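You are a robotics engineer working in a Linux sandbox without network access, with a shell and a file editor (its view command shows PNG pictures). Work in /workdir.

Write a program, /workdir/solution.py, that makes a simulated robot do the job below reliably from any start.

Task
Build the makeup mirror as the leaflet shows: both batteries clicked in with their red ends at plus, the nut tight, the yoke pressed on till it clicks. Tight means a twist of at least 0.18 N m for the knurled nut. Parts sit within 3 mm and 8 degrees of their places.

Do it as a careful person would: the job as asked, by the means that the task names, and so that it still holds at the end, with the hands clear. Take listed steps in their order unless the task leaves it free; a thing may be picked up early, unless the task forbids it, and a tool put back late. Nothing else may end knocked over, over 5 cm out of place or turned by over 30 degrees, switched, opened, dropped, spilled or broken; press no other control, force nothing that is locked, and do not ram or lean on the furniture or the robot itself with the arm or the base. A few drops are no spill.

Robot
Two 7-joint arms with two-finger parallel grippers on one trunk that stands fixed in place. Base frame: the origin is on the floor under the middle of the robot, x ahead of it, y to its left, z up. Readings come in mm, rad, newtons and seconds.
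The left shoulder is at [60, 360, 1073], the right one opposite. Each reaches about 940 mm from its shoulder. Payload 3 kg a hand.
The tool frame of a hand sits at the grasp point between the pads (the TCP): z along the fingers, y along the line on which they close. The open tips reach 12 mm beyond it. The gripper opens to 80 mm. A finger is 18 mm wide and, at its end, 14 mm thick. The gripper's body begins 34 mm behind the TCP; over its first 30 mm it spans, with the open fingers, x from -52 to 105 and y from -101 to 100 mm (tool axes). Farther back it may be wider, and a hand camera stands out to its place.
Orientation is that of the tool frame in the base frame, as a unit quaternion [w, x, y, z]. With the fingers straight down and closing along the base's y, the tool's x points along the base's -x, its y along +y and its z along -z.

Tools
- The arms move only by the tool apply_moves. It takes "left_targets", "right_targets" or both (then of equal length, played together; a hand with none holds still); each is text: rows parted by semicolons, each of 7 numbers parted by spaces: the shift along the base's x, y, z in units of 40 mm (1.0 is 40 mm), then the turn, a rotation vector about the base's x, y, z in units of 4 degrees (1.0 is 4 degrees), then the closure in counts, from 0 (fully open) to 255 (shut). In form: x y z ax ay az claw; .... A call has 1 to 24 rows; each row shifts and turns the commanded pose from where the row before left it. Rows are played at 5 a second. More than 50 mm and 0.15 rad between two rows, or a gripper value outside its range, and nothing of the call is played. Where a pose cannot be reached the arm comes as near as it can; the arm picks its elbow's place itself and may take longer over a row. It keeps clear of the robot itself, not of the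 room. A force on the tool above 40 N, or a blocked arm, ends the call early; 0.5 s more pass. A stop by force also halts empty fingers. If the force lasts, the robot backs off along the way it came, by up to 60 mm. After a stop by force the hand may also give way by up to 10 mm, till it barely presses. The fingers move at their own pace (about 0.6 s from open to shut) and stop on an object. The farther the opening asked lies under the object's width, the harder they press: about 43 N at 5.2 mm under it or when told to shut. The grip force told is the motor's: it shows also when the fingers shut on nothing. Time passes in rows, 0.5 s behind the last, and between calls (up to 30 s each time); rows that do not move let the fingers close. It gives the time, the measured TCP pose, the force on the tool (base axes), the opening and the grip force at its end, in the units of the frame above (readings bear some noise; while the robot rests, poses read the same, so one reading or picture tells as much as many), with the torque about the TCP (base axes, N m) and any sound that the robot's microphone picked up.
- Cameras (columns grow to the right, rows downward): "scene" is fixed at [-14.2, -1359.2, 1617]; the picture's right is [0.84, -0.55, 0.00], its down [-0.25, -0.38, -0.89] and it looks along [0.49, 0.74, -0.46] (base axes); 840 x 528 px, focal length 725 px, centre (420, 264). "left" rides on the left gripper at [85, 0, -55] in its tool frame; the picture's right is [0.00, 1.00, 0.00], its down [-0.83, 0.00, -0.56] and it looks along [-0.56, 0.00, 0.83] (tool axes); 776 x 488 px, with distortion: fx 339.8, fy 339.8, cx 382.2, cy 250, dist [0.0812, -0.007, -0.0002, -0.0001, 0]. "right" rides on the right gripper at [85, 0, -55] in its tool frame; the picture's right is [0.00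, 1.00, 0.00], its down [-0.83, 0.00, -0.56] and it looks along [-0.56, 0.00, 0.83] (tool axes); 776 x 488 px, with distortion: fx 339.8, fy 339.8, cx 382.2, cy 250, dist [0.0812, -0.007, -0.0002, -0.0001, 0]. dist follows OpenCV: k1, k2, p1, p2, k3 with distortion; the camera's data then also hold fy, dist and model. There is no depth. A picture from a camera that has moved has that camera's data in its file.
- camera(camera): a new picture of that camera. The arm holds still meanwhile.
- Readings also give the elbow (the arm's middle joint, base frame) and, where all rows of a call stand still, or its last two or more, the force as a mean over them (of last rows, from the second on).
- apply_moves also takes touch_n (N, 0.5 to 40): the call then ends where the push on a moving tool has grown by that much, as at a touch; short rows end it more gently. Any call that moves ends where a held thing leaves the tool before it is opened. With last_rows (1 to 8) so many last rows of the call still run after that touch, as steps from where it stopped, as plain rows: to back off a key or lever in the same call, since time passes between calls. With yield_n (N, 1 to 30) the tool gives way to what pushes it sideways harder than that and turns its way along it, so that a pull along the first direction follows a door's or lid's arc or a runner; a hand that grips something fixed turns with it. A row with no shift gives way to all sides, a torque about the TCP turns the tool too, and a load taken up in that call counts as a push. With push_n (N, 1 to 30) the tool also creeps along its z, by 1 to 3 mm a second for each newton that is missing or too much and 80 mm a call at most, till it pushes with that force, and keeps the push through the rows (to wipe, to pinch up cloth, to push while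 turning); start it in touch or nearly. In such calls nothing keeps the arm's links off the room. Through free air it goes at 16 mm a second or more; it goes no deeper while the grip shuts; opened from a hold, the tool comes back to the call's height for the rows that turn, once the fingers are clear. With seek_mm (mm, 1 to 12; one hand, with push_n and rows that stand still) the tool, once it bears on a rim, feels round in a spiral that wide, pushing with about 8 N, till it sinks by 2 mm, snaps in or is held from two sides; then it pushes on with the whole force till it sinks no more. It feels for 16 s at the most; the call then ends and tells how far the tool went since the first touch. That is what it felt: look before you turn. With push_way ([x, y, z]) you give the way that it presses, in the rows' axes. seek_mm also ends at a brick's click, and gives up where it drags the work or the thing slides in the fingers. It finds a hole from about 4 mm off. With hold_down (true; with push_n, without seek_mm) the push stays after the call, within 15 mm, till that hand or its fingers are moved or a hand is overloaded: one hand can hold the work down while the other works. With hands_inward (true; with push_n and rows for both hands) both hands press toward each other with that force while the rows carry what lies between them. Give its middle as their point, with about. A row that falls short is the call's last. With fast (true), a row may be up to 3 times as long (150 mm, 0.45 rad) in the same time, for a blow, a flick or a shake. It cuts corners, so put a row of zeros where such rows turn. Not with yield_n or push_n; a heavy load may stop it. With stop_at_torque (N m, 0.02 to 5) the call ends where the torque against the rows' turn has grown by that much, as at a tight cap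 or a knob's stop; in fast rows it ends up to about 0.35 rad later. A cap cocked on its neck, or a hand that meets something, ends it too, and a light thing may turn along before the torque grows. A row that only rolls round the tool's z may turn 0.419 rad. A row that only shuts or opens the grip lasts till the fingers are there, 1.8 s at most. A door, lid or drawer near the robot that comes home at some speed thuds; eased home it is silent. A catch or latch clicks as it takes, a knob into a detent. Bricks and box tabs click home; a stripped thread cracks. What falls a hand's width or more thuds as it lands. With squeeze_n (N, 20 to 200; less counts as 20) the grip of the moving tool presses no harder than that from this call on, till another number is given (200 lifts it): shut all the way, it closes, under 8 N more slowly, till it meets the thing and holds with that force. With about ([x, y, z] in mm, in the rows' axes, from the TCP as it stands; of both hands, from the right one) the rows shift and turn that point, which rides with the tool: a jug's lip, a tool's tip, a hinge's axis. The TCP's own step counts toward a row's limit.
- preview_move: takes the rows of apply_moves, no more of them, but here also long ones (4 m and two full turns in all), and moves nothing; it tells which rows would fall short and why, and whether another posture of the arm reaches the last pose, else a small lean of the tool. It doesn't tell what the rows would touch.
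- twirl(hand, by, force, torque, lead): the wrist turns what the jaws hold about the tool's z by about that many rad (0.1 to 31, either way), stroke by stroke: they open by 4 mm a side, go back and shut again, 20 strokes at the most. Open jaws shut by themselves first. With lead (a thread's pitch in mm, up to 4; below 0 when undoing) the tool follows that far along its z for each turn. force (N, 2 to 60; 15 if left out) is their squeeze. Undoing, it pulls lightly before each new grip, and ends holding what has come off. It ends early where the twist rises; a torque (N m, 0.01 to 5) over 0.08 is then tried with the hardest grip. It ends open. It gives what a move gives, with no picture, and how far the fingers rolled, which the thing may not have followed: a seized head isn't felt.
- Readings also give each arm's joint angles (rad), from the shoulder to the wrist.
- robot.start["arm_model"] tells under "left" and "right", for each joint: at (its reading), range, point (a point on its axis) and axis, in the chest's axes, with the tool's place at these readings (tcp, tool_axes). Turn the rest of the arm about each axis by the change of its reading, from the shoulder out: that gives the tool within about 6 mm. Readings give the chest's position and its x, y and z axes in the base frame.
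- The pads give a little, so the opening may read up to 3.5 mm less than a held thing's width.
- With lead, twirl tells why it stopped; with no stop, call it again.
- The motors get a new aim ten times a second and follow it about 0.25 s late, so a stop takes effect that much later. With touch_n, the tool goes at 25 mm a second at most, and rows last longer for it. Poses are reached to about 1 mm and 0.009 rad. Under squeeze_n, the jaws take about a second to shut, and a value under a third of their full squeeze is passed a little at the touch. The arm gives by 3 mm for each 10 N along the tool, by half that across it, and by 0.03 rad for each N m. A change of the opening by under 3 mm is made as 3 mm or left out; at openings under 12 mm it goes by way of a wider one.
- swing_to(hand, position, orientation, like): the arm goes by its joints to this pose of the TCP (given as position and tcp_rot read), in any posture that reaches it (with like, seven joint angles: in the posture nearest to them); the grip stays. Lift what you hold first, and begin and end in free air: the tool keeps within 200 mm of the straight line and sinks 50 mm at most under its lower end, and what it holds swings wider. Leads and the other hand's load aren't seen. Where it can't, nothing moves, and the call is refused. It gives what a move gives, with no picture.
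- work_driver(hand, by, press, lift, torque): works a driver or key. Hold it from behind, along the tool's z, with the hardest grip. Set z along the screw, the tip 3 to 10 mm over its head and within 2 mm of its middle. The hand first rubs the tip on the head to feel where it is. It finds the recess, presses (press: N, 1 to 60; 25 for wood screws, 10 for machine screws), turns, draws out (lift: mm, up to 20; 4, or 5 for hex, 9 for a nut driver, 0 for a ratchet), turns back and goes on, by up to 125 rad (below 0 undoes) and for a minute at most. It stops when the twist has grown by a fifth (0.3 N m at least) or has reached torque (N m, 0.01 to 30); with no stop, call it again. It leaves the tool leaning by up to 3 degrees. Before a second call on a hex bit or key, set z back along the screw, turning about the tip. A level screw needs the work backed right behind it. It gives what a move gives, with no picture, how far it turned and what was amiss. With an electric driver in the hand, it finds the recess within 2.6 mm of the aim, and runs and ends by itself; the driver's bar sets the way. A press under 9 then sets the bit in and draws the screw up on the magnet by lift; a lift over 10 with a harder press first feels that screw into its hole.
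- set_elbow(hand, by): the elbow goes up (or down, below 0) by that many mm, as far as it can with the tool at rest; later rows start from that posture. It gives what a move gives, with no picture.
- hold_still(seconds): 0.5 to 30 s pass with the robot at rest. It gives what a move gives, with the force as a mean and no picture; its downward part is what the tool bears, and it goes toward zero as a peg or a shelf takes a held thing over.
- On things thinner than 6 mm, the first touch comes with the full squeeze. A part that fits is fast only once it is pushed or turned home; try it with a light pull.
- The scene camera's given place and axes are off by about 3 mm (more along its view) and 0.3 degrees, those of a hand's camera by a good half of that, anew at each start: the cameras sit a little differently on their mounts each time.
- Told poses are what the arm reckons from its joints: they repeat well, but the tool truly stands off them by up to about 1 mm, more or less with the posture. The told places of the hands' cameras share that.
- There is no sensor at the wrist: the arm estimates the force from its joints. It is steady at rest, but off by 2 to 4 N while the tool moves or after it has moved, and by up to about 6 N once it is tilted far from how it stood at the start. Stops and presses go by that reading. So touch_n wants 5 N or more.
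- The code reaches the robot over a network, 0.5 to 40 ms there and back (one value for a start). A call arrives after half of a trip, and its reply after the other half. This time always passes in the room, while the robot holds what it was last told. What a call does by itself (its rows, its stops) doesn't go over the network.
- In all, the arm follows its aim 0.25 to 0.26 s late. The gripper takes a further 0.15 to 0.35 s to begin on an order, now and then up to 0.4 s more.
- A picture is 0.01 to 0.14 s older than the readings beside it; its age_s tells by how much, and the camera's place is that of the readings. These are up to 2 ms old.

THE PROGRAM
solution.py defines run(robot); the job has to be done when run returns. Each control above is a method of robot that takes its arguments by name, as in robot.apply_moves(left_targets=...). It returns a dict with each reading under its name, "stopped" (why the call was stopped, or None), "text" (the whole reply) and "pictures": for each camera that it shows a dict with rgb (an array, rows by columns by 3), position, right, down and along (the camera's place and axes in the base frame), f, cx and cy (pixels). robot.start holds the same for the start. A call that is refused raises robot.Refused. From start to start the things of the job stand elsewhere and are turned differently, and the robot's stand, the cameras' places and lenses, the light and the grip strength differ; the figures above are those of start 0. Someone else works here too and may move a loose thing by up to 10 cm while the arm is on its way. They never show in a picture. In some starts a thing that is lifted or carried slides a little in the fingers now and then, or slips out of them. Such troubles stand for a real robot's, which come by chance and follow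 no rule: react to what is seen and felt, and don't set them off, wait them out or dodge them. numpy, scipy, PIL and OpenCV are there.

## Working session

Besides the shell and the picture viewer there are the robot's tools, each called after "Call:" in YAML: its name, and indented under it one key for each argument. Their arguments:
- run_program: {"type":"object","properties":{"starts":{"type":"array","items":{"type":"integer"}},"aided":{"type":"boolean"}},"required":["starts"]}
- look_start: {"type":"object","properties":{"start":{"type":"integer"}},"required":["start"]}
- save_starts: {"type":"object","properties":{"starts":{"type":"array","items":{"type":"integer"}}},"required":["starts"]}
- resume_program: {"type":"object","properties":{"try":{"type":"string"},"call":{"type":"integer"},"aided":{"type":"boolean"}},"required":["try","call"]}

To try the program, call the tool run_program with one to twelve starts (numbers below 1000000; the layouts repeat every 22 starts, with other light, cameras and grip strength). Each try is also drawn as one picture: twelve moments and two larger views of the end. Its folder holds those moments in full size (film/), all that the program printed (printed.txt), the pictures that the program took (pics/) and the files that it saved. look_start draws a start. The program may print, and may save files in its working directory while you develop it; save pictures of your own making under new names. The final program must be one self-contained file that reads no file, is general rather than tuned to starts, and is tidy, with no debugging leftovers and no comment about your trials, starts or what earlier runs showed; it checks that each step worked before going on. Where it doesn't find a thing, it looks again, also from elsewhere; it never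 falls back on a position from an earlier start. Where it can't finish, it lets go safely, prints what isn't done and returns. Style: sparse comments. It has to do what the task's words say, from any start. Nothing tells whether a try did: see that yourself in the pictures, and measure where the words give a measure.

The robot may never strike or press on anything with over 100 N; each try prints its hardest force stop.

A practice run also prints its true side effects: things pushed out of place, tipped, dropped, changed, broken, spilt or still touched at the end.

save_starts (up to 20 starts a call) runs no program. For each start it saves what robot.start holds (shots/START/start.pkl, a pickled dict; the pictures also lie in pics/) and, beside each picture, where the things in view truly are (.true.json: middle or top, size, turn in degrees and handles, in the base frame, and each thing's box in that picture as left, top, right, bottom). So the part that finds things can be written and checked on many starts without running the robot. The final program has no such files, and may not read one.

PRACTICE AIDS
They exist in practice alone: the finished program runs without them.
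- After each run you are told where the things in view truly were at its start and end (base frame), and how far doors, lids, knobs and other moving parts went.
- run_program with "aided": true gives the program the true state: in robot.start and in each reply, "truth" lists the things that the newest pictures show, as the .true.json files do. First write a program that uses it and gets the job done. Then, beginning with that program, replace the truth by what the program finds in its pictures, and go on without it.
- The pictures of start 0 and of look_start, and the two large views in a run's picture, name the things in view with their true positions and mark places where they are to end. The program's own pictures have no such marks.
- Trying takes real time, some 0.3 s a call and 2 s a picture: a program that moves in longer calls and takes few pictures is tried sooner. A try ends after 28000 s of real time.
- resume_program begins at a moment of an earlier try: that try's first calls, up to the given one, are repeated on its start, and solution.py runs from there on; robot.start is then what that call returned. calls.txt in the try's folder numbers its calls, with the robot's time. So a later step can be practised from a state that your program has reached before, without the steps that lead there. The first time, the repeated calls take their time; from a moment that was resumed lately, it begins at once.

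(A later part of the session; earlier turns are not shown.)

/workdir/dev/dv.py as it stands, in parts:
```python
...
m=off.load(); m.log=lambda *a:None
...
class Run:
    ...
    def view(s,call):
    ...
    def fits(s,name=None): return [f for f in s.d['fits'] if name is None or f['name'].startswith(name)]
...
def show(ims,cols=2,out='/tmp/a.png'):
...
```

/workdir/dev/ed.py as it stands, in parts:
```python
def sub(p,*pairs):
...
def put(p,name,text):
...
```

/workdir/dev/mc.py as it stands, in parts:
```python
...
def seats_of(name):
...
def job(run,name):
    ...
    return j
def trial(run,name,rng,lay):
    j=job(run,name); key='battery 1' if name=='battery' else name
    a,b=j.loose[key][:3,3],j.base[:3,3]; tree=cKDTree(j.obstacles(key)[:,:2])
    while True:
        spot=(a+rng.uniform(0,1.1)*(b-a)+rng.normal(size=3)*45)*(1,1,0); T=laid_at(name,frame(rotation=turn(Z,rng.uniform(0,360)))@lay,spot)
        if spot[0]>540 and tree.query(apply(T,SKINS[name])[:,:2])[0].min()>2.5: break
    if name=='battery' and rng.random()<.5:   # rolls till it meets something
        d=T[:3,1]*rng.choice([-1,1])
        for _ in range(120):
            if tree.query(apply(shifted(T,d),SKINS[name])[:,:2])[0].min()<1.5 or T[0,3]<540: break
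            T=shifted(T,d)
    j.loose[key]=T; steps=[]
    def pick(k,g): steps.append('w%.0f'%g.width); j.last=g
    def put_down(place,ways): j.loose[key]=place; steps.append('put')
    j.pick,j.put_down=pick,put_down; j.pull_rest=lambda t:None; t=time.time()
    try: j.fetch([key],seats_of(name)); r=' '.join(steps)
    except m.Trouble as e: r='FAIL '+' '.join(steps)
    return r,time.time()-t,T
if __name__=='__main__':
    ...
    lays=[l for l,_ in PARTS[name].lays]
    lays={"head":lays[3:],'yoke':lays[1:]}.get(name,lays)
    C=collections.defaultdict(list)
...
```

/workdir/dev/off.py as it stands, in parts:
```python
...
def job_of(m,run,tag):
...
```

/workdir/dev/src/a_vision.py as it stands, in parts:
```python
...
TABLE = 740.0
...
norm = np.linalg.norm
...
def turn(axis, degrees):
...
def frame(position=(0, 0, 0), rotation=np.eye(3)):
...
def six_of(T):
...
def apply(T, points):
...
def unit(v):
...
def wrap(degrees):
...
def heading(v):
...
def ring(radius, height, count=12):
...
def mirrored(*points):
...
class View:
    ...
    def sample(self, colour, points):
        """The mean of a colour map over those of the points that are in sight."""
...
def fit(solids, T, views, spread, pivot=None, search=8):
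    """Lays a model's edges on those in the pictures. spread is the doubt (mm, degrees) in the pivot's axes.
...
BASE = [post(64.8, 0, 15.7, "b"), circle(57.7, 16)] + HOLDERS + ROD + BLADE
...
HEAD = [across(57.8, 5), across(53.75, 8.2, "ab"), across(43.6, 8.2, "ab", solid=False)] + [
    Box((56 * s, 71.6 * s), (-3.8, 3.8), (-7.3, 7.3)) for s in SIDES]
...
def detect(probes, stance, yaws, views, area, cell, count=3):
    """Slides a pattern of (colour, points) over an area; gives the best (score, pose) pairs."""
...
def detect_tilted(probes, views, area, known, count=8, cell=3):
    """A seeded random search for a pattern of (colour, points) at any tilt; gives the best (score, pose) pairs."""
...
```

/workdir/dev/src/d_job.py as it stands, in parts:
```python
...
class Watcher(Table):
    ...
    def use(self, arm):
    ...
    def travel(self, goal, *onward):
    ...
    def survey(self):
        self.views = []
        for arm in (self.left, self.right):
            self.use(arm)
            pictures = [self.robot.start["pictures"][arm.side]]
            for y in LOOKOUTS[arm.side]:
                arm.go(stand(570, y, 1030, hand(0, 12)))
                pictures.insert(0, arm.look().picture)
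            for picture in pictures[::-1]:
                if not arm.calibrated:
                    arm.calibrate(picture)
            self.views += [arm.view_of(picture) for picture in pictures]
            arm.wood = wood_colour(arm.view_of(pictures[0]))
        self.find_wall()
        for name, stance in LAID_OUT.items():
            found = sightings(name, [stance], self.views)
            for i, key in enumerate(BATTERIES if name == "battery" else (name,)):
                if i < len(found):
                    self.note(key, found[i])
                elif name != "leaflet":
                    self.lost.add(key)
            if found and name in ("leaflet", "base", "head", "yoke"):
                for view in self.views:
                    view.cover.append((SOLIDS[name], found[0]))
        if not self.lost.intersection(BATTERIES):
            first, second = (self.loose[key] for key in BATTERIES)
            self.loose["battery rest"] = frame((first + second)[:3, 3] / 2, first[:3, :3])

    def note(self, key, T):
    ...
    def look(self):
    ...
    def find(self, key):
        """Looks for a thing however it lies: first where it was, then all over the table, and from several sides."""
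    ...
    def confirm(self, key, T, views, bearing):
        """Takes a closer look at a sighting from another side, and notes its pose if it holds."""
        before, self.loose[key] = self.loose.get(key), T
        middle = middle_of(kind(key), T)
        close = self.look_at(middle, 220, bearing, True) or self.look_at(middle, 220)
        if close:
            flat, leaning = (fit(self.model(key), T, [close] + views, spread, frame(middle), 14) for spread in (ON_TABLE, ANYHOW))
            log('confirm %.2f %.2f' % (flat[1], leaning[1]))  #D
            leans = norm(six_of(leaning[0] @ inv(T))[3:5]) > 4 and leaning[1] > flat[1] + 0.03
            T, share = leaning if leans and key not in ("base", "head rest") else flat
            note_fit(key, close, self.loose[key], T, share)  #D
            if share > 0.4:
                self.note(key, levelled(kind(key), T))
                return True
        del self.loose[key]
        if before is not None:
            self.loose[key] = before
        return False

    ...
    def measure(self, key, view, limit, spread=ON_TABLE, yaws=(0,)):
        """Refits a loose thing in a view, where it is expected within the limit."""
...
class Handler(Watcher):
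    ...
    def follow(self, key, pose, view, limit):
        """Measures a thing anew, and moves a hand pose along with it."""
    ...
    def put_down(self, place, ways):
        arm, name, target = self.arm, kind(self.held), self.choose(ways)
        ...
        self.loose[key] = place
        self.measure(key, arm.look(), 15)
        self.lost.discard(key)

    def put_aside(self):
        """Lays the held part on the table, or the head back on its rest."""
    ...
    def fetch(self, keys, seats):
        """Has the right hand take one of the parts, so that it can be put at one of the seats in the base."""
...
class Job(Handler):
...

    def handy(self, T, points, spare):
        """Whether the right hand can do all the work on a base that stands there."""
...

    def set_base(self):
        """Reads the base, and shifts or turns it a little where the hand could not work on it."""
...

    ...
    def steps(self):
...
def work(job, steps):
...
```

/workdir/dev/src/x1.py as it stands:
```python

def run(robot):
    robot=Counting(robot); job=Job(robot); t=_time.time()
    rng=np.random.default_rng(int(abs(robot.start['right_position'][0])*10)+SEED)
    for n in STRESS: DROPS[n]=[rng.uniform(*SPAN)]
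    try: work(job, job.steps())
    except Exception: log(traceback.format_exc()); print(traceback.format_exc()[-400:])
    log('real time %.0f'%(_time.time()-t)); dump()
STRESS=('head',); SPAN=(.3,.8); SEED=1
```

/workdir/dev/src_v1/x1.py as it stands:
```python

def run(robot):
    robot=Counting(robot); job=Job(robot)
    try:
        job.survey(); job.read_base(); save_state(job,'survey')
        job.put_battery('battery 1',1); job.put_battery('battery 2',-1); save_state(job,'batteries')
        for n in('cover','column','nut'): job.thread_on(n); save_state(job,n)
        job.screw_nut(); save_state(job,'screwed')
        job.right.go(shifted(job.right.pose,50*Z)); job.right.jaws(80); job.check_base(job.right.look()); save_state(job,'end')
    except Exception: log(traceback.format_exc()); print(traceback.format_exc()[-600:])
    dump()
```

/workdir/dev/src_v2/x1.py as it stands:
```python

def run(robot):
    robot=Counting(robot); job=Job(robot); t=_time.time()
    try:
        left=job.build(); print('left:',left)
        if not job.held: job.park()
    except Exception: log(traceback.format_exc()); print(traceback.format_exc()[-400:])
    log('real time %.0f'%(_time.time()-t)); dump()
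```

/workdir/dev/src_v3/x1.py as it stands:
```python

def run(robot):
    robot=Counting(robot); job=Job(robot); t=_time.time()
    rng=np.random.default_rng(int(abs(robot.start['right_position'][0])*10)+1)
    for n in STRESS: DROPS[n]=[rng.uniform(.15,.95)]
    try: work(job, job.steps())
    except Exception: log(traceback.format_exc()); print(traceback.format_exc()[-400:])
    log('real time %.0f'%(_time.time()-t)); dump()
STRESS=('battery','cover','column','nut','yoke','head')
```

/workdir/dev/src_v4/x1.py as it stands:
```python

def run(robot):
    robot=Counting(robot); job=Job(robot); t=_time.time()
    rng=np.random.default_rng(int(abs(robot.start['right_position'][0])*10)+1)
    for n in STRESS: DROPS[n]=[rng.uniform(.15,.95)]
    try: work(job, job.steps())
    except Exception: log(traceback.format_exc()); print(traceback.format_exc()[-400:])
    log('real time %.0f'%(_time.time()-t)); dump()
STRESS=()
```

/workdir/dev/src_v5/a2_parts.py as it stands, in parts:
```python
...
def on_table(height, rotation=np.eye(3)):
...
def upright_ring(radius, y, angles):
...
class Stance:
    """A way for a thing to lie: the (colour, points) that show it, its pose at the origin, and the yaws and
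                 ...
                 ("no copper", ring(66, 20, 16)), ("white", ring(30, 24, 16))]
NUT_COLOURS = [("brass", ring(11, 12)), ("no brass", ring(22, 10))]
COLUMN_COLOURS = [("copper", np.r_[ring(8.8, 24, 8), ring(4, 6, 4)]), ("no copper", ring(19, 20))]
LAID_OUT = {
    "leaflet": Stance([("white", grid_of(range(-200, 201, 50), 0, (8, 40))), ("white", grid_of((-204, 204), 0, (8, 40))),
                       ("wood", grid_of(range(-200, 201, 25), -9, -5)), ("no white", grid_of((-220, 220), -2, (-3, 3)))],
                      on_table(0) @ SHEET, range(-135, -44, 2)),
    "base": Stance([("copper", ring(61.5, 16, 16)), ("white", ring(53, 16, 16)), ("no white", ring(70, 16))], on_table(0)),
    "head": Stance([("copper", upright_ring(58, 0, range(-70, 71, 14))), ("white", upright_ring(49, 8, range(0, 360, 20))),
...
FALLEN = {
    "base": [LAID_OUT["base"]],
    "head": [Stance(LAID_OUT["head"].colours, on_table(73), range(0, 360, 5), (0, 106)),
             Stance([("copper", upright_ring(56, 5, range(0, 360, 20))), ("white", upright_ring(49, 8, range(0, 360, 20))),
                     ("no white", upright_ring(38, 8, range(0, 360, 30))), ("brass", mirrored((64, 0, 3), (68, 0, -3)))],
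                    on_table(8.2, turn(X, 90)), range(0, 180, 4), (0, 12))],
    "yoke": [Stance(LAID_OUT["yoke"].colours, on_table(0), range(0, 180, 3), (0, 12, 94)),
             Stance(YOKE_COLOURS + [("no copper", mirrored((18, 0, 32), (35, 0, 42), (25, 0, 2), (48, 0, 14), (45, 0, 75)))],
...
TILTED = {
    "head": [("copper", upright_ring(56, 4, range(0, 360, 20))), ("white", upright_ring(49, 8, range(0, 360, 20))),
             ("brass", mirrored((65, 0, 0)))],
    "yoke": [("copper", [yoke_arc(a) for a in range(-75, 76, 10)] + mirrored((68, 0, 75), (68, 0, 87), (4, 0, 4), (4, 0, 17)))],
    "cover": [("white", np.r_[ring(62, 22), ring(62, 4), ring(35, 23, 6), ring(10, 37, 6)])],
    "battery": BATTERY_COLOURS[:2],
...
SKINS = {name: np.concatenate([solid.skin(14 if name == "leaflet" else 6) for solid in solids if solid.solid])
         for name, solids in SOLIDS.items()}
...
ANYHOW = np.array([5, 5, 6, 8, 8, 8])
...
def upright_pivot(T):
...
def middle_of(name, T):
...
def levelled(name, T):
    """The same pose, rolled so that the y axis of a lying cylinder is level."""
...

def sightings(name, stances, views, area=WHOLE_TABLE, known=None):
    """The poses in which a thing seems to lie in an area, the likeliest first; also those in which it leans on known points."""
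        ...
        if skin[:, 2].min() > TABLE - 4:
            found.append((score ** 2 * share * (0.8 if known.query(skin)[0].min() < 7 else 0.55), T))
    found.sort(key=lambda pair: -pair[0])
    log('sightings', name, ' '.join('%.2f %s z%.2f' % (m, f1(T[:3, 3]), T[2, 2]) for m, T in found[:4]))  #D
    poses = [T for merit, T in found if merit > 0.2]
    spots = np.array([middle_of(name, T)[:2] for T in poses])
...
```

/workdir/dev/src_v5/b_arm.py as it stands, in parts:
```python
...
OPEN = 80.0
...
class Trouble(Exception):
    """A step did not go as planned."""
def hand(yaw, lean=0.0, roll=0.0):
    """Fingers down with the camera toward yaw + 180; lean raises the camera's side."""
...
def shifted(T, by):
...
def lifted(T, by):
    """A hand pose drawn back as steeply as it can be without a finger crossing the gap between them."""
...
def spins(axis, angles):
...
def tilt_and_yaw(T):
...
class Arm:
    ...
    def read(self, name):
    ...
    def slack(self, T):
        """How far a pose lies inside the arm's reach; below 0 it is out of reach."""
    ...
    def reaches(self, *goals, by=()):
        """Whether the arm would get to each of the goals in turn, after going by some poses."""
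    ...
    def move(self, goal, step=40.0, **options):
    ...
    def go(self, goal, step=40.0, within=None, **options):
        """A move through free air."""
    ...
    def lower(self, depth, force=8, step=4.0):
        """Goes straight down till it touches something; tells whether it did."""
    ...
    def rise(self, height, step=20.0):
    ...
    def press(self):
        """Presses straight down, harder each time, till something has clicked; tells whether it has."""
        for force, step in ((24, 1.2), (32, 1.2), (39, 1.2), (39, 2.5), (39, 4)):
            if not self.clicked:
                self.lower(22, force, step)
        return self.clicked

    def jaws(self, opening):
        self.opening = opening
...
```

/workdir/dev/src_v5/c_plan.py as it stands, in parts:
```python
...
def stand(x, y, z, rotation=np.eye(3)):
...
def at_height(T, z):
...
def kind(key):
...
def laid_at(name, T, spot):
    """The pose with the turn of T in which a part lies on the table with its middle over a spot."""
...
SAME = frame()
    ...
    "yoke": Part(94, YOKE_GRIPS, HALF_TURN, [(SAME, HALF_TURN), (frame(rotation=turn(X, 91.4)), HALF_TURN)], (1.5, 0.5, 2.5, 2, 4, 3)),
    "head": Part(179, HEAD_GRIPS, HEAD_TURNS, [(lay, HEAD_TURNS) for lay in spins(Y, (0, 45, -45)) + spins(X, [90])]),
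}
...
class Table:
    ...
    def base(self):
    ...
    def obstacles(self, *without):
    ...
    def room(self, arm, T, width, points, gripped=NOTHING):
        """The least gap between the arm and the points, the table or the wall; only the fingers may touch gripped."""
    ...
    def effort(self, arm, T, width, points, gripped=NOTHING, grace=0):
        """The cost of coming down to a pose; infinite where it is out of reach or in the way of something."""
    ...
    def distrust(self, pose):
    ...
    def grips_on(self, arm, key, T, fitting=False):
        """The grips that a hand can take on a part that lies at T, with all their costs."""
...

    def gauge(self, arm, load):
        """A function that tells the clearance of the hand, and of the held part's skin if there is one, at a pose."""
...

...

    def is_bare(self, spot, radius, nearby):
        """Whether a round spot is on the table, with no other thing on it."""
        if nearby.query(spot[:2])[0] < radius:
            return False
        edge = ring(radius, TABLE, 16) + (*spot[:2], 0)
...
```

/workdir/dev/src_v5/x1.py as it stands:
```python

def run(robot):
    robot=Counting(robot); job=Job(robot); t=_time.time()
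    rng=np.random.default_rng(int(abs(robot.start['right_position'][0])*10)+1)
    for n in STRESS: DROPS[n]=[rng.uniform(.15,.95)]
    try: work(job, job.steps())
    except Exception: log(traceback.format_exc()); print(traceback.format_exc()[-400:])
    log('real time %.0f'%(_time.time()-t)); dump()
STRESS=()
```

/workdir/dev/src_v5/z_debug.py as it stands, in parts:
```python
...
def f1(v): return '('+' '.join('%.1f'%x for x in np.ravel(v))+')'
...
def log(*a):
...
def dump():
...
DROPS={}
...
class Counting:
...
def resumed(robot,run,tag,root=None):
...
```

```bash
cd /workdir; cat > /tmp/t1.py <<'EOF'
exec(open('/workdir/dev/dv.py').read())
for run,call in (('036_start7',46),('036_start18',77),('034_start0',34)):
    R=Run(run); f=[f for f in R.fits('base') if f['call']==call][0]
    v=R.view(f['call']); T0=f['T0']; tr=[t for t in v.truth if t['name']=='mirror base']
    o=[fit(BASE,T0@s,[v],np.array((7.5,7.5,1,.2,.2,1.5)),upright_pivot(T0),42) for s in spins(Z,(0,-5,5,-10,10))]
    e=[wrap(heading(T[:,0])-tr[0]['yaw']) for T,s in o]
    print(run,f['call'],['%.1f/%.2f'%(a,s) for a,(T,s) in zip(e,o)])
EOF
python3 /tmp/t1.py
cat > /tmp/e.py <<'EOF'
exec(open('/workdir/dev/ed.py').read())
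sub('a2_parts','''    "head": [Stance(LAID_OUT["head"].colours, on_table(73), range(0, 360, 5), (0, 106)),
             Stance([("copper", upright_ring(56, 5, range(0, 360, 20))), ("white", upright_ring(49, 8, range(0, 360, 20))),
                     ("no white", upright_ring(38, 8, range(0, 360, 30))), ("brass", mirrored((64, 0, 3), (68, 0, -3)))],
                    on_table(8.2, turn(X, 90)), range(0, 180, 4), (0, 12))],
''','''    "head": [Stance(LAID_OUT["head"].colours, on_table(73), range(0, 360, 5), (0, 106)),
             Stance(HEAD_COLOURS, on_table(8.2, turn(X, 90)), range(0, 180, 4), (0, 12)),
             *[Stance(HEAD_COLOURS, on_table(57.8, turn(Y, roll)), range(0, 360, 5)) for roll in (0, 15, 30, 45)]],
''','''NUT_COLOURS = [''','''HEAD_COLOURS = [("copper", upright_ring(56, 5, range(0, 360, 20))), ("white", upright_ring(49, 8, range(0, 360, 20))),
                ("no white", upright_ring(38, 8, range(0, 360, 30))), ("brass", mirrored((64, 0, 3), (68, 0, -3)))]
NUT_COLOURS = [''',
'''def sightings(''','''def settled(name, T):
    """The same pose, raised if it reaches into the table."""
    return shifted(T, max(0, TABLE - apply(T, SKINS[name])[:, 2].min()) * Z)


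def sightings(''')
sub('d_job','self.note(key, levelled(kind(key), T))','self.note(key, settled(kind(key), levelled(kind(key), T)))',
'''        self.measure(key, arm.look(), 15)
        self.lost.discard(key)
''','''        self.measure(key, arm.look(), 15)
        self.loose[key] = at_height(self.loose[key], place[2, 3])
        self.lost.discard(key)
''')
sub('c_plan','spins(Y, (0, 45, -45))','spins(Y, (0, 45))')
sub('b_arm','''        for force, step in ((24, 1.2), (32, 1.2), (39, 1.2), (39, 2.5), (39, 4)):
            if not self.clicked:
                self.lower(22, force, step)
        return self.clicked
''','''        for force, step in ((24, 1.2), (32, 1.2), (39, 1.2), (39, 2.5), (39, 4)):
            self.lower(22, force, step)
            if self.clicked:
                return True
        return False
''')
EOF
python3 /tmp/e.py; dev/mk; cat > /tmp/t3.py <<'EOF'
exec(open('/workdir/dev/dv.py').read())
import time
m.log=print
R=Run('036_start10'); j=off.job_of(m,'036_start10','gave up')
calls=[c for c in sorted(R.calls) if c>900][:8]; print(calls)
vs=[R.view(c) for c in calls]
for v in vs: v.wood=j.right.wood
for n in (3,5):
    t=time.time(); S=sightings('head',FALLEN['head'],vs[:n],[(590-270,590+270),(-130-270,-130+270)],cKDTree(j.obstacles('head'))); print(time.time()-t,[six_of(T) for T in S])
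show([cv2.resize(v.picture['rgb'],(580,365)) for v in vs[:4]])
EOF
python3 /tmp/t3.py
```

```text
036_start7 46 ['6.2/0.60', '-0.0/0.77', '10.4/0.56', '-0.2/0.76', '15.3/0.54']
036_start18 77 ['-7.5/0.61', '-12.4/0.59', '-0.0/0.76', '-17.7/0.56', '0.3/0.77']
034_start0 34 ['0.8/0.04', '-4.0/0.03', '6.2/0.03', '-9.8/0.03', '10.5/0.03']
1928 lines
[905, 908, 911, 914, 918, 921, 924, 927]
sightings head 0.17 (552.5 -130.4 797.0) z0.98 0.17 (552.5 -130.4 797.0) z-0.98 0.17 (552.5 -130.4 797.0) z-0.98 0.17 (552.5 -130.4 797.0) z-0.98
9.754971265792847 []
sightings head 0.13 (552.7 -131.0 797.8) z-0.98 0.12 (552.6 -131.0 797.7) z0.99 0.12 (552.6 -131.0 797.8) z-0.99 0.12 (552.7 -131.0 797.7) z-0.98
13.733804702758789 []
```

View /tmp/a.png

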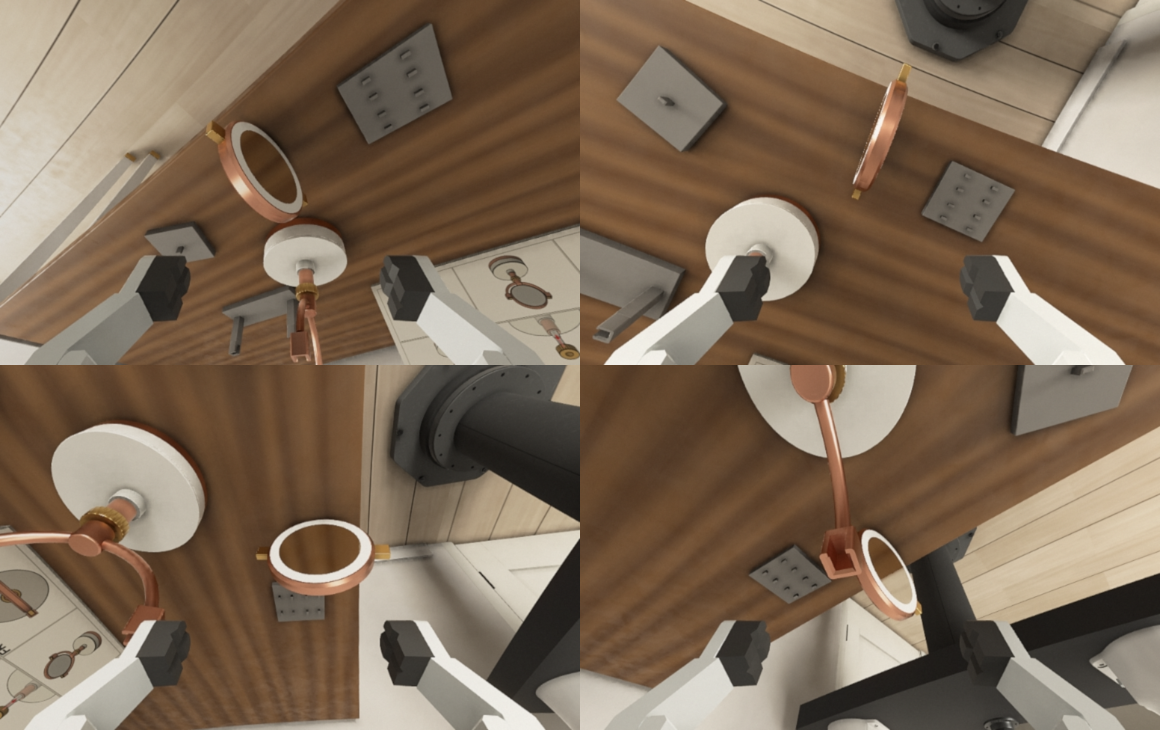

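```bash
cd /workdir; cat > /tmp/t3.py <<'EOF'
exec(open('/workdir/dev/dv.py').read())
import time
R=Run('036_start10'); j=off.job_of(m,'036_start10','gave up')
calls=[c for c in sorted(R.calls) if c>900][:8]
vs=[R.view(c) for c in calls]
for v in vs: v.wood=j.right.wood
T=frame((553,-130.5,797.8),turn(Y,10))
T2=frame((553,-130.5,797.8),turn(Y,-10))
for TT in (T,T2):
  for v in vs[:5]:
    print([(c,'%.2f'%v.sample(c,apply(TT,p))) for c,p in HEAD_COLOURS], '%.2f'%fit(HEAD,TT,[v],ANYHOW,TT,10)[1])
area=[(320,860),(-400,140)]
for st in FALLEN['head'][2:]:
    print([('%.2f'%s,six_of(T).round()) for s,T in detect(st.colours,st.pose,st.yaws,vs[:3],area,3)[:1]])
print([('%.2f'%s,six_of(T).round()) for s,T in detect_tilted(TILTED['head'],vs[:3],area,cKDTree(j.obstacles('head')))[:3]])
EOF
python3 /tmp/t3.py
```

```text
[('copper', '0.35'), ('white', '0.62'), ('no white', '1.00'), ('brass', '0.49')] 0.82
[('copper', '0.84'), ('white', '0.00'), ('no white', '1.00'), ('brass', '1.00')] 0.71
[('copper', '0.49'), ('white', '0.19'), ('no white', '0.60'), ('brass', '0.90')] 0.85
[('copper', '0.33'), ('white', '0.27'), ('no white', '0.66'), ('brass', '0.00')] 0.74
[('copper', '0.38'), ('white', '0.44'), ('no white', '0.94'), ('brass', '1.00')] 0.78
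[('copper', '0.35'), ('white', '0.62'), ('no white', '1.00'), ('brass', '0.00')] 0.73
[('copper', '0.84'), ('white', '0.00'), ('no white', '1.00'), ('brass', '1.00')] 0.69
[('copper', '0.49'), ('white', '0.19'), ('no white', '0.54'), ('brass', '0.00')] 0.78
[('copper', '0.33'), ('white', '0.27'), ('no white', '0.71'), ('brass', '0.00')] 0.73
[('copper', '0.38'), ('white', '0.44'), ('no white', '0.95'), ('brass', '0.57')] 0.74
[('0.59', array([ 554., -130.,  798.,    0.,    0.,  180.]))]
[('0.60', array([ 554., -130.,  798.,    0.,   15.,    0.]))]
[('0.52', array([ 773., -235.,  798.,    8.,   29.,  -29.]))]
[('0.50', array([ 812., -247.,  798.,   20.,   42.,  -47.]))]
[('0.72', array([ 553., -130.,  797.,  -12.,    2., -179.])), ('0.72', array([ 553., -129.,  796., -177.,   -0.,   11.])), ('0.71', array([ 553., -129.,  799., -177.,   -0.,   11.]))]
```

```bash
cd /workdir; cat > /tmp/e.py <<'EOF'
exec(open('/workdir/dev/ed.py').read())
sub('a2_parts','''             Stance(HEAD_COLOURS, on_table(8.2, turn(X, 90)), range(0, 180, 4), (0, 12)),
             *[Stance(HEAD_COLOURS, on_table(57.8, turn(Y, roll)), range(0, 360, 5)) for roll in (0, 15, 30, 45)]],
''','''             Stance([("copper", upright_ring(56, 5, range(0, 360, 20))), ("white", upright_ring(49, 8, range(0, 360, 20))),
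                     ("no white", upright_ring(38, 8, range(0, 360, 30))), ("brass", mirrored((64, 0, 3), (68, 0, -3)))],
                    on_table(8.2, turn(X, 90)), range(0, 180, 4), (0, 12))],
''','''HEAD_COLOURS = [("copper", upright_ring(56, 5, range(0, 360, 20))), ("white", upright_ring(49, 8, range(0, 360, 20))),
                ("no white", upright_ring(38, 8, range(0, 360, 30))), ("brass", mirrored((64, 0, 3), (68, 0, -3)))]
''','','if merit > 0.2]','if merit > 0.13]','< 7 else 0.55)','< 7 else 0.6)')
sub('c_plan','''    def gauge(self, arm, load):''','''    def plan_shove(self, arm, key):
        """The easiest push with shut fingers that takes a part toward open table: its cost, the hand's pose and the shift."""
        name, T, points = kind(key), self.loose[key], self.obstacles(key)
        skin, middle, nearby, plans = apply(T, SKINS[name]), middle_of(name, T), cKDTree(points), [(math.inf, None, None)]
        radius, footprints = norm((skin - middle)[:, :2], axis=1).max(), cKDTree(points[:, :2])
        for way in ring(1, 0, 18):
            lane = skin[(abs((skin - middle) @ np.cross(Z, way)) < 9) & (skin[:, 2] < skin[:, 2].min() + 45)]
            free = next((far - 10 for far in range(10, 121, 10) if nearby.query(skin + far * way + 5 * Z)[0].min() < 4.5), 120)
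            goals = [middle + far * way for far in range(30, free + 1, 15)]
            goals = [goal for goal in goals if self.is_bare(goal, radius + 25) and norm((goal - arm.shoulder)[:2]) < 780]
            if not len(lane) or not goals:
                continue
            back = lane[np.argmin(lane @ way)]
            for goal, yaw, lean in itertools.product(goals[::-2], range(0, 360, 30), (0, 30)):
                pose = stand(*(middle + ((back - middle) @ way - 22) * way)[:2], max(back[2] + 6, TABLE + 15), hand(heading(way) + yaw, lean))
                shift = goal - middle + 10 * way
                cost = self.effort(arm, pose, 0, np.r_[points, skin]) + self.distrust(pose) + lean / 10 + 3 * bool(yaw % 90)
                if cost < math.inf:
                    cost += sum(self.effort(arm, shifted(pose, k * shift), 0, points) for k in (0.5, 1))
                    plans.append((cost - min(footprints.query(goal[:2])[0] - radius, 90) / 4, pose, shift))
        return next((plan for plan in sorted(plans, key=first)[:8] if plan[1] is None or arm.reaches(plan[1], shifted(*plan[1:]))), plans[0])

    def gauge(self, arm, load):''',
'''    def is_bare(self, spot, radius, nearby):
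        """Whether a round spot is on the table, with no other thing on it."""
        if nearby.query(spot[:2])[0] < radius:
''','''    def is_bare(self, spot, radius, nearby=None):
        """Whether a round spot is on the table, with none of the nearby points on it."""
        if nearby and nearby.query(spot[:2])[0] < radius:
''')
sub('d_job','''        self.lost.add(key)
        raise Trouble(f"the {kind(key)} cannot be gripped where it is")

''','''        self.shove(key)

    def shove(self, key):
        """Pushes a part that no hand can grip to where it has more room."""
        for arm in (self.right, self.left):
            self.use(arm)
            _, pose, shift = self.plan_shove(arm, key)
            if pose is not None:
                log('shove', key, f1(pose[:3, 3]), f1(shift))  #D
                self.failed_grips.append(pose)
                arm.opening = OPEN
                self.travel(lifted(pose, 70), pose)
                pose = self.follow(key, pose, arm.look(), 15)
                self.lost.add(key)
                arm.jaws(0)
                arm.go(lifted(pose, 25), step=20, touch_n=10)
                arm.go(pose, step=5, within=1.2, touch_n=10)
                arm.move(shifted(pose, shift), 5, touch_n=14)
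                self.loose[key] = shifted(self.loose[key], (arm.pose - pose)[:3, 3])
                arm.move(shifted(arm.pose, -6 * unit(shift)))
                arm.rise(60)
                return self.find(key)
        self.lost.add(key)
        raise Trouble(f"the {kind(key)} cannot be gripped where it is")

''')
EOF
python3 /tmp/e.py; dev/mk; python3 - <<'EOF'
import re
s=open('/workdir/dev/mc.py').read()
s=s.replace("    j.pick,j.put_down=pick,put_down;","""    def shove(k):
        c,pose,sh=j.plan_shove(j.right,k)
        if pose is None: raise m.Trouble('x')
        steps.append('shove'); j.loose[k]=laid_at(name,j.loose[k],middle_of(name,j.loose[k])+sh-10*unit(sh))
    j.shove=shove; j.pick,j.put_down=pick,put_down;""").replace('"head":lays[3:]','"head":lays[2:]')
open('/workdir/dev/mc.py','w').write(s)
EOF
cat > /tmp/t2.py <<'EOF'
exec(open('/workdir/dev/mc.py').read().split("if __name__")[0])
for run,xy,yaw in (('028_start11',(819,-341),174),('028_start12',(762,-328),70),('028_start18',(804,-351),-172),('028_start18',(804,-372),169),('028_start19',(899,-368),16),('028_start12',(776,-304),-44),('028_start18',(802,-384),38)):
    j=job(run,'head'); T=frame((*xy,748.2),turn(Z,yaw)@turn(X,90)); j.loose['head']=T
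    t=time.time(); c,pose,sh=j.plan_shove(j.right,'head'); print(run,xy,'%.1f'%c,None if pose is None else (pose[:3,3],tilt_and_yaw(pose),sh),'%.1fs'%(time.time()-t))
    if pose is not None:
        j.loose['head']=shifted(T,sh-10*unit(sh)); print('   grips',len(j.grips_on(j.right,'head',j.loose['head'])))
EOF
python3 /tmp/t2.py
```

```text
1971 lines
028_start11 (819, -341) -7.8 (array([ 779.13, -410.06,  755.  ]), (array([ 0., -0.,  0.]), -30.00000000000003), array([20.  , 34.64,  0.  ])) 3.1s
   grips 0
028_start12 (762, -328) -8.1 (array([ 682.2, -328. ,  755. ]), (array([ 0., -0.,  0.]), 89.99999999999999), array([85.,  0.,  0.])) 1.9s
   grips 3
028_start18 (804, -351) 23.8 (array([ 716.09, -383.  ,  755.  ]), (array([ 0.49,  0.18, -0.  ]), -69.99999999999999), array([37.59, 13.68,  0.  ])) 0.7s
   grips 0
028_start18 (804, -372) 25.4 (array([ 729.08, -399.27,  755.  ]), (array([ 0.49,  0.18, -0.  ]), -69.99999999999999), array([37.59, 13.68,  0.  ])) 0.5s
   grips 0
028_start19 (899, -368) inf None 0.7s
028_start12 (776, -304) -1.6 (array([ 696.21, -304.  ,  755.  ]), (array([ 0., -0.,  0.]), 89.99999999999999), array([70.,  0.,  0.])) 1.6s
   grips 0
028_start18 (802, -384) inf None 0.4s
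```

```bash
cd /workdir; cat > /tmp/t2.py <<'EOF'
exec(open('/workdir/dev/mc.py').read().split("if __name__")[0])
run,xy,yaw='028_start18',(802,-384),38
j=job(run,'head'); T=frame((*xy,748.2),turn(Z,yaw)@turn(X,90)); j.loose['head']=T; arm=j.right
pts=j.obstacles('head'); skin=apply(T,SKINS['head']); nearby=cKDTree(pts); mid=middle_of('head',T)
for way in ring(1,0,18):
    free=next((far-10 for far in range(10,121,10) if nearby.query(skin+far*way+5*Z)[0].min()<4.5),120)
    print(round(heading(way)),free,[j.is_bare(mid+f*way,97) for f in (30,60)],end='; ')
print()
for az in (160,180,200):
  way=turn(Z,az)@X
  for yaw in (150,180,210):
    for lean in (0,20,30,45):
        pose=stand(*(mid-80*way)[:2],756,hand(yaw,lean))
        print(az,yaw,lean,'slack %.0f'%min(arm.slack(pose),arm.slack(lifted(pose,70))),[round(j.room(arm,lifted(pose,u),0,np.r_[pts,skin])) for u in (0,12,30,55)],[round(j.room(arm,shifted(pose,d*way),0,pts)) for d in (30,60)])
EOF
python3 /tmp/t2.py
```

```text
0 0 [True, True]; 20 0 [True, True]; 40 0 [True, True]; 60 120 [True, True]; 80 30 [True, True]; 100 20 [True, True]; 120 20 [True, True]; 140 20 [True, True]; 160 0 [True, True]; 180 0 [True, True]; -160 0 [True, True]; -140 0 [True, True]; -120 0 [True, True]; -100 0 [True, True]; -80 0 [True, True]; -60 0 [True, True]; -40 0 [True, True]; -20 0 [True, True]; 
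160 150 0 slack -25 [-9, -9, 1, 26] [-12, -3]
160 150 20 slack 25 [-35, -27, -15, 4] [-51, -54]
160 150 30 slack 32 [-33, -35, -35, -26] [-21, -1]
160 150 45 slack 24 [-13, -13, -12, 3] [-16, -37]
160 180 0 slack -25 [6, 7, 19, 32] [-8, -12]
160 180 20 slack 31 [-18, -11, 1, 19] [-37, -58]
160 180 30 slack 22 [-44, -38, -28, -13] [-59, -58]
160 180 45 slack -0 [-22, -20, -11, 3] [-13, -1]
160 210 0 slack -29 [2, 2, 13, 32] [5, -5]
160 210 20 slack -56 [-13, -13, -6, 17] [-12, -15]
160 210 30 slack -9 [-15, -15, -14, 5] [-18, -14]
160 210 45 slack 31 [-22, -20, -15, -9] [-22, -13]
180 150 0 slack -29 [-12, -11, 1, 26] [-12, -3]
180 150 20 slack 21 [-38, -29, -15, 4] [-57, -57]
180 150 30 slack 34 [-57, -58, -52, -37] [-35, -7]
180 150 45 slack 25 [-11, -11, -8, 3] [-20, -38]
180 180 0 slack -29 [13, 13, 24, 32] [-5, -12]
180 180 20 slack 28 [-27, -18, -4, 15] [-44, -58]
180 180 30 slack 22 [-57, -50, -38, -22] [-59, -50]
180 180 45 slack 0 [-22, -20, -22, -23] [-13, -3]
180 210 0 slack -29 [7, 8, 21, 32] [16, -3]
180 210 20 slack -62 [7, 8, 11, 21] [-6, -17]
180 210 30 slack -18 [2, 5, 7, 12] [-18, -20]
180 210 45 slack 28 [-14, -13, 0, 6] [-22, -14]
200 150 0 slack -23 [-4, -4, 1, 26] [-10, 2]
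200 150 20 slack 25 [-31, -23, -11, 7] [-52, -58]
200 150 30 slack 34 [-59, -58, -55, -39] [-42, -10]
200 150 45 slack 30 [-14, -16, -20, -24] [-17, -38]
200 180 0 slack -23 [5, 6, 21, 32] [-8, -12]
200 180 20 slack 33 [-26, -18, -6, 11] [-43, -58]
200 180 30 slack 21 [-52, -48, -39, -25] [-56, -50]
200 180 45 slack -1 [-39, -45, -50, -48] [-13, -6]
200 210 0 slack -23 [2, 4, 22, 32] [13, -3]
200 210 20 slack -61 [-2, 3, 16, 32] [-8, -20]
200 210 30 slack -22 [-21, -15, -6, 9] [-25, -27]
200 210 45 slack 30 [-16, -11, -5, 6] [-22, -16]
```

```bash
cd /workdir; cat > /tmp/e.py <<'EOF'
exec(open('/workdir/dev/ed.py').read())
put('c_plan','obstacles','''
    def skin(self, key):
        things = [(kind(key), SAME)] + self.fitted * (key == "base")
        return np.concatenate([apply(self.loose[key] @ T, SKINS[name]) for name, T in things])

    def obstacles(self, *without):
        return np.concatenate([self.skin(key) for key in self.loose if key not in without] + [np.zeros((1, 3))])
''')
put('c_plan','plan_shove','''
    def shoves(self, arm, key):
        """(cost, hand pose, shift) for the pushes with shut fingers that take a thing along a free way."""
        skin, points, middle = self.skin(key), self.obstacles(key), middle_of(kind(key), self.loose[key])
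        nearby, radius = cKDTree(points), norm((skin - middle)[:, :2], axis=1).max()
        for way in ring(1, 0, 18):
            lane = skin[(abs((skin - middle) @ np.cross(Z, way)) < 9) & (skin[:, 2] < skin[:, 2].min() + 45)]
            touching = [(nearby.query(skin + far * way + 5 * Z, distance_upper_bound=4)[0] < 4).sum() for far in range(0, 121, 10)]
            for far in (40, 80, 120) if len(lane) else ():
                goal = middle + far * way
                if max(touching[:far // 10 + 1]) > touching[0] + 8 or not self.is_bare(goal, radius + 25):
                    break
                back, shift, options = lane[np.argmin(lane @ way)], (far + 10) * way, []
                start = middle + ((back - middle) @ way - 22) * way
                for yaw, lean in itertools.product(range(0, 360, 30), (0, 22, 45)):
                    pose = stand(*start[:2], max(back[2] + 6, TABLE + 17), hand(heading(way) + yaw, lean))
                    cost = self.effort(arm, pose, 0, np.r_[points, skin]) + self.distrust(pose) + lean / 10 + 3 * bool(yaw % 90)
                    for k in (1, 0.5):
                        cost += cost < math.inf and self.effort(arm, shifted(pose, k * shift), 0, points)
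                    options.append((cost, pose, shift))
                if min(options, key=first)[0] < math.inf and norm((goal - self.right.shoulder)[:2]) < 770:
                    yield min(options, key=first)

    def plan_shove(self, arm, key):
        """The push, of a part or of the base beside it, that leaves most room for gripping the part: the thing, a pose and a shift."""
        plans = []
        for pushed in (key, "base"):
            before = self.loose[pushed]
            for cost, pose, shift in list(self.shoves(arm, pushed)):
                self.loose[pushed] = shifted(before, shift - 10 * unit(shift))
                room = cKDTree(self.obstacles(key)[:, :2]).query(self.skin(key)[:, :2])[0].min()
                apart = cKDTree(self.skin("base")[:, :2]).query(self.skin(key)[:, :2])[0].min()
                grips = self.grips_on(self.right, key, self.loose[key])
                plans.append((cost / 2 + 5 * (pushed != key) + min([grip.cost for grip in grips] + [50]) - (min(room, 60) + min(apart, 120)) / 6, pushed, pose, shift))
            self.loose[pushed] = before
        log('shoves', [(round(p[0]), p[1], f1(p[3][:2])) for p in sorted(plans, key=first)[:4]])  #D
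        return next((plan[1:] for plan in sorted(plans, key=first)[:8] if arm.reaches(plan[2], shifted(*plan[2:]))), None)
''')
put('d_job','shove','''
    def shove(self, key):
        """Makes room round a part that no hand can grip."""
        for arm in (self.right, self.left):
            self.use(arm)
            plan = self.plan_shove(arm, key)
            if plan:
                pushed, pose, shift = plan
                log('shove', pushed, f1(pose[:3, 3]), f1(shift))  #D
                self.failed_grips.append(pose)
                arm.opening = OPEN
                self.travel(lifted(pose, 70), pose)
                self.lost.update((key, pushed))
                arm.jaws(0)
                arm.go(lifted(pose, 25), step=20, touch_n=10)
                arm.go(pose, step=5, within=1.2, touch_n=10)
                arm.move(shifted(pose, shift), 5, touch_n=14 if pushed == key else 25)
                self.loose[pushed] = shifted(self.loose[pushed], (arm.pose - pose)[:3, 3] - 10 * unit(shift))
                arm.move(shifted(arm.pose, -6 * unit(shift)))
                arm.rise(60)
                break
        self.lost.add(key)
        raise Trouble(f"the {kind(key)} could not be gripped where it was")
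''')
s=open('/workdir/dev/mc.py').read()
a=s.index("    def shove(k):"); b=s.index("    j.shove=shove")
s=s[:a]+"""    def shove(k):
        p=j.plan_shove(j.right,k)
        if p is None: raise m.Trouble('x')
        steps.append('shove-'+p[0][:4]); j.loose[p[0]]=shifted(j.loose[p[0]],p[2]-10*unit(p[2]))
        targets[:]=[j.base@s for s in seats_of(name)]
    targets=[]
"""+s[b:]
s=s.replace("""    try: j.fetch([key],seats_of(name)); r=' '.join(steps)
    except m.Trouble as e: r='FAIL '+' '.join(steps)
""","""    class Again(Exception): pass
    def shove2(k): shove(k); raise Again
    j.shove=shove2; r=None
    for _ in range(4):
        try: j.fetch([key],seats_of(name)); r=' '.join(steps); break
        except Again: pass
        except m.Trouble as e: break
    r=r or 'FAIL '+' '.join(steps)
""").replace("def trial(run,name,rng,lay):","def trial(run,name,rng,lay,given=None):").replace("    j.loose[key]=T; steps=[]","    T=T if given is None else given; j.loose[key]=T; steps=[]")
open('/workdir/dev/mc.py','w').write(s)
EOF
python3 /tmp/e.py; dev/mk; cat > /tmp/t2.py <<'EOF'
exec(open('/workdir/dev/mc.py').read().split("if __name__")[0])
m.log=lambda *a: a[0] in('shoves','relay') and print('   ',*a)
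for run,xy,yaw in (('028_start11',(819,-341),174),('028_start12',(762,-328),70),('028_start18',(804,-351),-172),('028_start18',(804,-372),169),('028_start19',(899,-368),16),('028_start12',(776,-304),-44),('028_start18',(802,-384),38)):
    T=frame((*xy,748.2),turn(Z,yaw)@turn(X,90))
    print(run,xy,trial(run,'head',np.random.default_rng(0),T,T)[:2],flush=True)
EOF
timeout 570 python3 /tmp/t2.py
```

```text
1987 lines
    shoves [(-4, 'base', '(22.6 128.0)'), (-4, 'base', '(-22.6 128.0)'), (-4, 'base', '(-15.6 88.6)'), (-4, 'base', '(15.6 88.6)')]
    relay right 2
    relay right 1
028_start11 (819, -341) ('shove-base w15 put w15 put w16', 66.14726638793945)
    shoves [(-5, 'head', '(68.9 -57.9)'), (-2, 'base', '(22.6 128.0)'), (-2, 'base', '(-22.6 128.0)'), (-1, 'base', '(-65.0 112.6)')]
    relay right 2
    relay right 1
028_start12 (762, -328) ('shove-head w15 put w15 put w16', 57.722654581069946)
    shoves [(5, 'base', '(-15.6 88.6)'), (6, 'base', '(15.6 88.6)'), (7, 'base', '(65.0 112.6)'), (12, 'base', '(45.0 77.9)')]
    relay right 2
    relay right 1
028_start18 (804, -351) ('shove-base w15 put w15 put w16', 38.74907732009888)
    shoves [(5, 'base', '(-45.0 77.9)'), (6, 'base', '(-15.6 88.6)'), (6, 'base', '(-68.9 57.9)'), (6, 'base', '(15.6 88.6)')]
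    relay right 2
    relay right 1
028_start18 (804, -372) ('shove-base w15 put w15 put w16', 26.85226607322693)
    shoves [(37, 'base', '(50.0 0.0)'), (38, 'base', '(-65.0 112.6)'), (38, 'base', '(-45.0 77.9)'), (38, 'base', '(47.0 17.1)')]
    shoves [(40, 'base', '(-65.0 112.6)'), (41, 'base', '(-45.0 77.9)'), (43, 'base', '(-25.0 43.3)'), (47, 'base', '(25.0 -43.3)')]
    shoves [(33, 'base', '(50.0 0.0)'), (33, 'base', '(47.0 -17.1)'), (33, 'base', '(38.3 -32.1)'), (35, 'base', '(-25.0 43.3)')]
    shoves [(38, 'base', '(-45.0 77.9)'), (38, 'base', '(-25.0 43.3)')]
028_start19 (899, -368) ('FAIL shove-base shove-base shove-base shove-base', 30.056732892990112)
    relay right 2
    relay right 1
028_start12 (776, -304) ('w15 put w15 put w16', 53.14912438392639)
    relay right 1
028_start18 (802, -384) ('w15 put w16', 3.1430623531341553)
```

```bash
cd /workdir; cat > /tmp/e.py <<'EOF'
exec(open('/workdir/dev/ed.py').read())
s=open('/workdir/dev/src/d_job.py').read()
a=s.index('    def handy(self'); b=s.index('    def set_base(self')
h=s[a:b]; open('/workdir/dev/src/d_job.py','w').write(s[:a]+s[b:])
sub('c_plan','    def shoves(self',h+'    def shoves(self',
'''                room = cKDTree(self.obstacles(key)''','''                if pushed != key and not self.handy(self.base, self.obstacles("base"), 3):
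                    continue
                room = cKDTree(self.obstacles(key)''')
EOF
python3 /tmp/e.py; cat > dev/rs <<'EOF'
#!/bin/bash
# rs RUN TAG FIRSTSTEP [ROOT] [DROPS] : build a resuming program; prints the call number
cd /workdir; cat > dev/src/x2.py <<EOT

def run(robot):
    robot=Counting(robot); job=resumed(robot,'$1','$2','${4:-$1}'); t=_time.time()
    steps=job.steps(); steps=steps[[s[0] for s in steps].index('$3'):]
    DROPS.update(${5:-dict()})
    try: work(job, steps)
    except Exception: log(traceback.format_exc()); print(traceback.format_exc()[-400:])
    log('real time %.0f'%(_time.time()-t)); dump()
EOT
dev/mk x2; grep "===== $2" runs/$1/log.txt
EOF
chmod +x dev/rs; dev/rs 036_start12 'gave up' 'the mirror head'; tail -3 runs/036_start12/calls.txt | cut -c1-150
```

```text
1988 lines
[417] ===== gave up
417 641.9 s apply_moves
418 642.0 s preview_move
419 645.5 s apply_moves
```

Call:
resume_program:
  try: "036_start12"
  call: 417
  aided: true

```text
start 12: the program ran to its end; ended at 798 s after 114 calls; force stops 0; side effects: none; picture: runs/037_start12/film.png
truly, at the start (base frame, mm): mirror base middle [698.0, -190.0, 794.0], turned -177.0 degrees; battery cover middle [699.0, 260.0, 759.0], turned -5.0 degrees; column middle [637.0, -59.0, 752.0], turned -178.0 degrees; mirror head middle [695.0, -435.0, 813.0], turned -62.0 degrees; battery middle [629.0, 100.0, 755.0], turned -119.0 degrees; battery middle [667.0, 78.0, 755.0], turned 61.0 degrees; knurled nut middle [525.0, 222.0, 746.0], turned 68.0 degrees; yoke middle [525.0, -286.0, 797.0], turned -98.0 degrees; yoke rest middle [525.0, -286.0, 752.0], turned -98.0 degrees; mirror rest middle [695.0, -435.0, 779.0], turned -62.0 degrees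; battery rest middle [648.0, 89.0, 746.0], turned -119.0 degrees
truly, at the end (base frame, mm): mirror base middle [679.0, -76.0, 794.0], turned 146.0 degrees; battery cover middle [678.0, -76.0, 775.0], turned -159.0 degrees; column middle [678.0, -76.0, 807.0], turned 134.0 degrees; mirror head middle [679.0, -77.0, 919.0], turned -33.0 degrees; battery middle [663.0, -99.0, 767.0], turned 145.0 degrees; battery middle [694.0, -54.0, 767.0], turned 146.0 degrees; knurled nut middle [679.0, -76.0, 826.0], turned -38.0 degrees; yoke middle [679.0, -76.0, 880.0], turned -33.0 degrees; mirror rest middle [694.0, -436.0, 779.0], turned -62.0 degrees; yoke rest middle [525.0, -284.0, 752.0], turned -100.0 degrees
the mirror head: the head could not be gripped where it was
The mirror is built.
```

```bash
cd /workdir; sed -i "s/^STRESS=.*/STRESS=('yoke','head'); SPAN=(.2,.85); SEED=2/" dev/src/x1.py; dev/mk
```

```text
1989 lines
```

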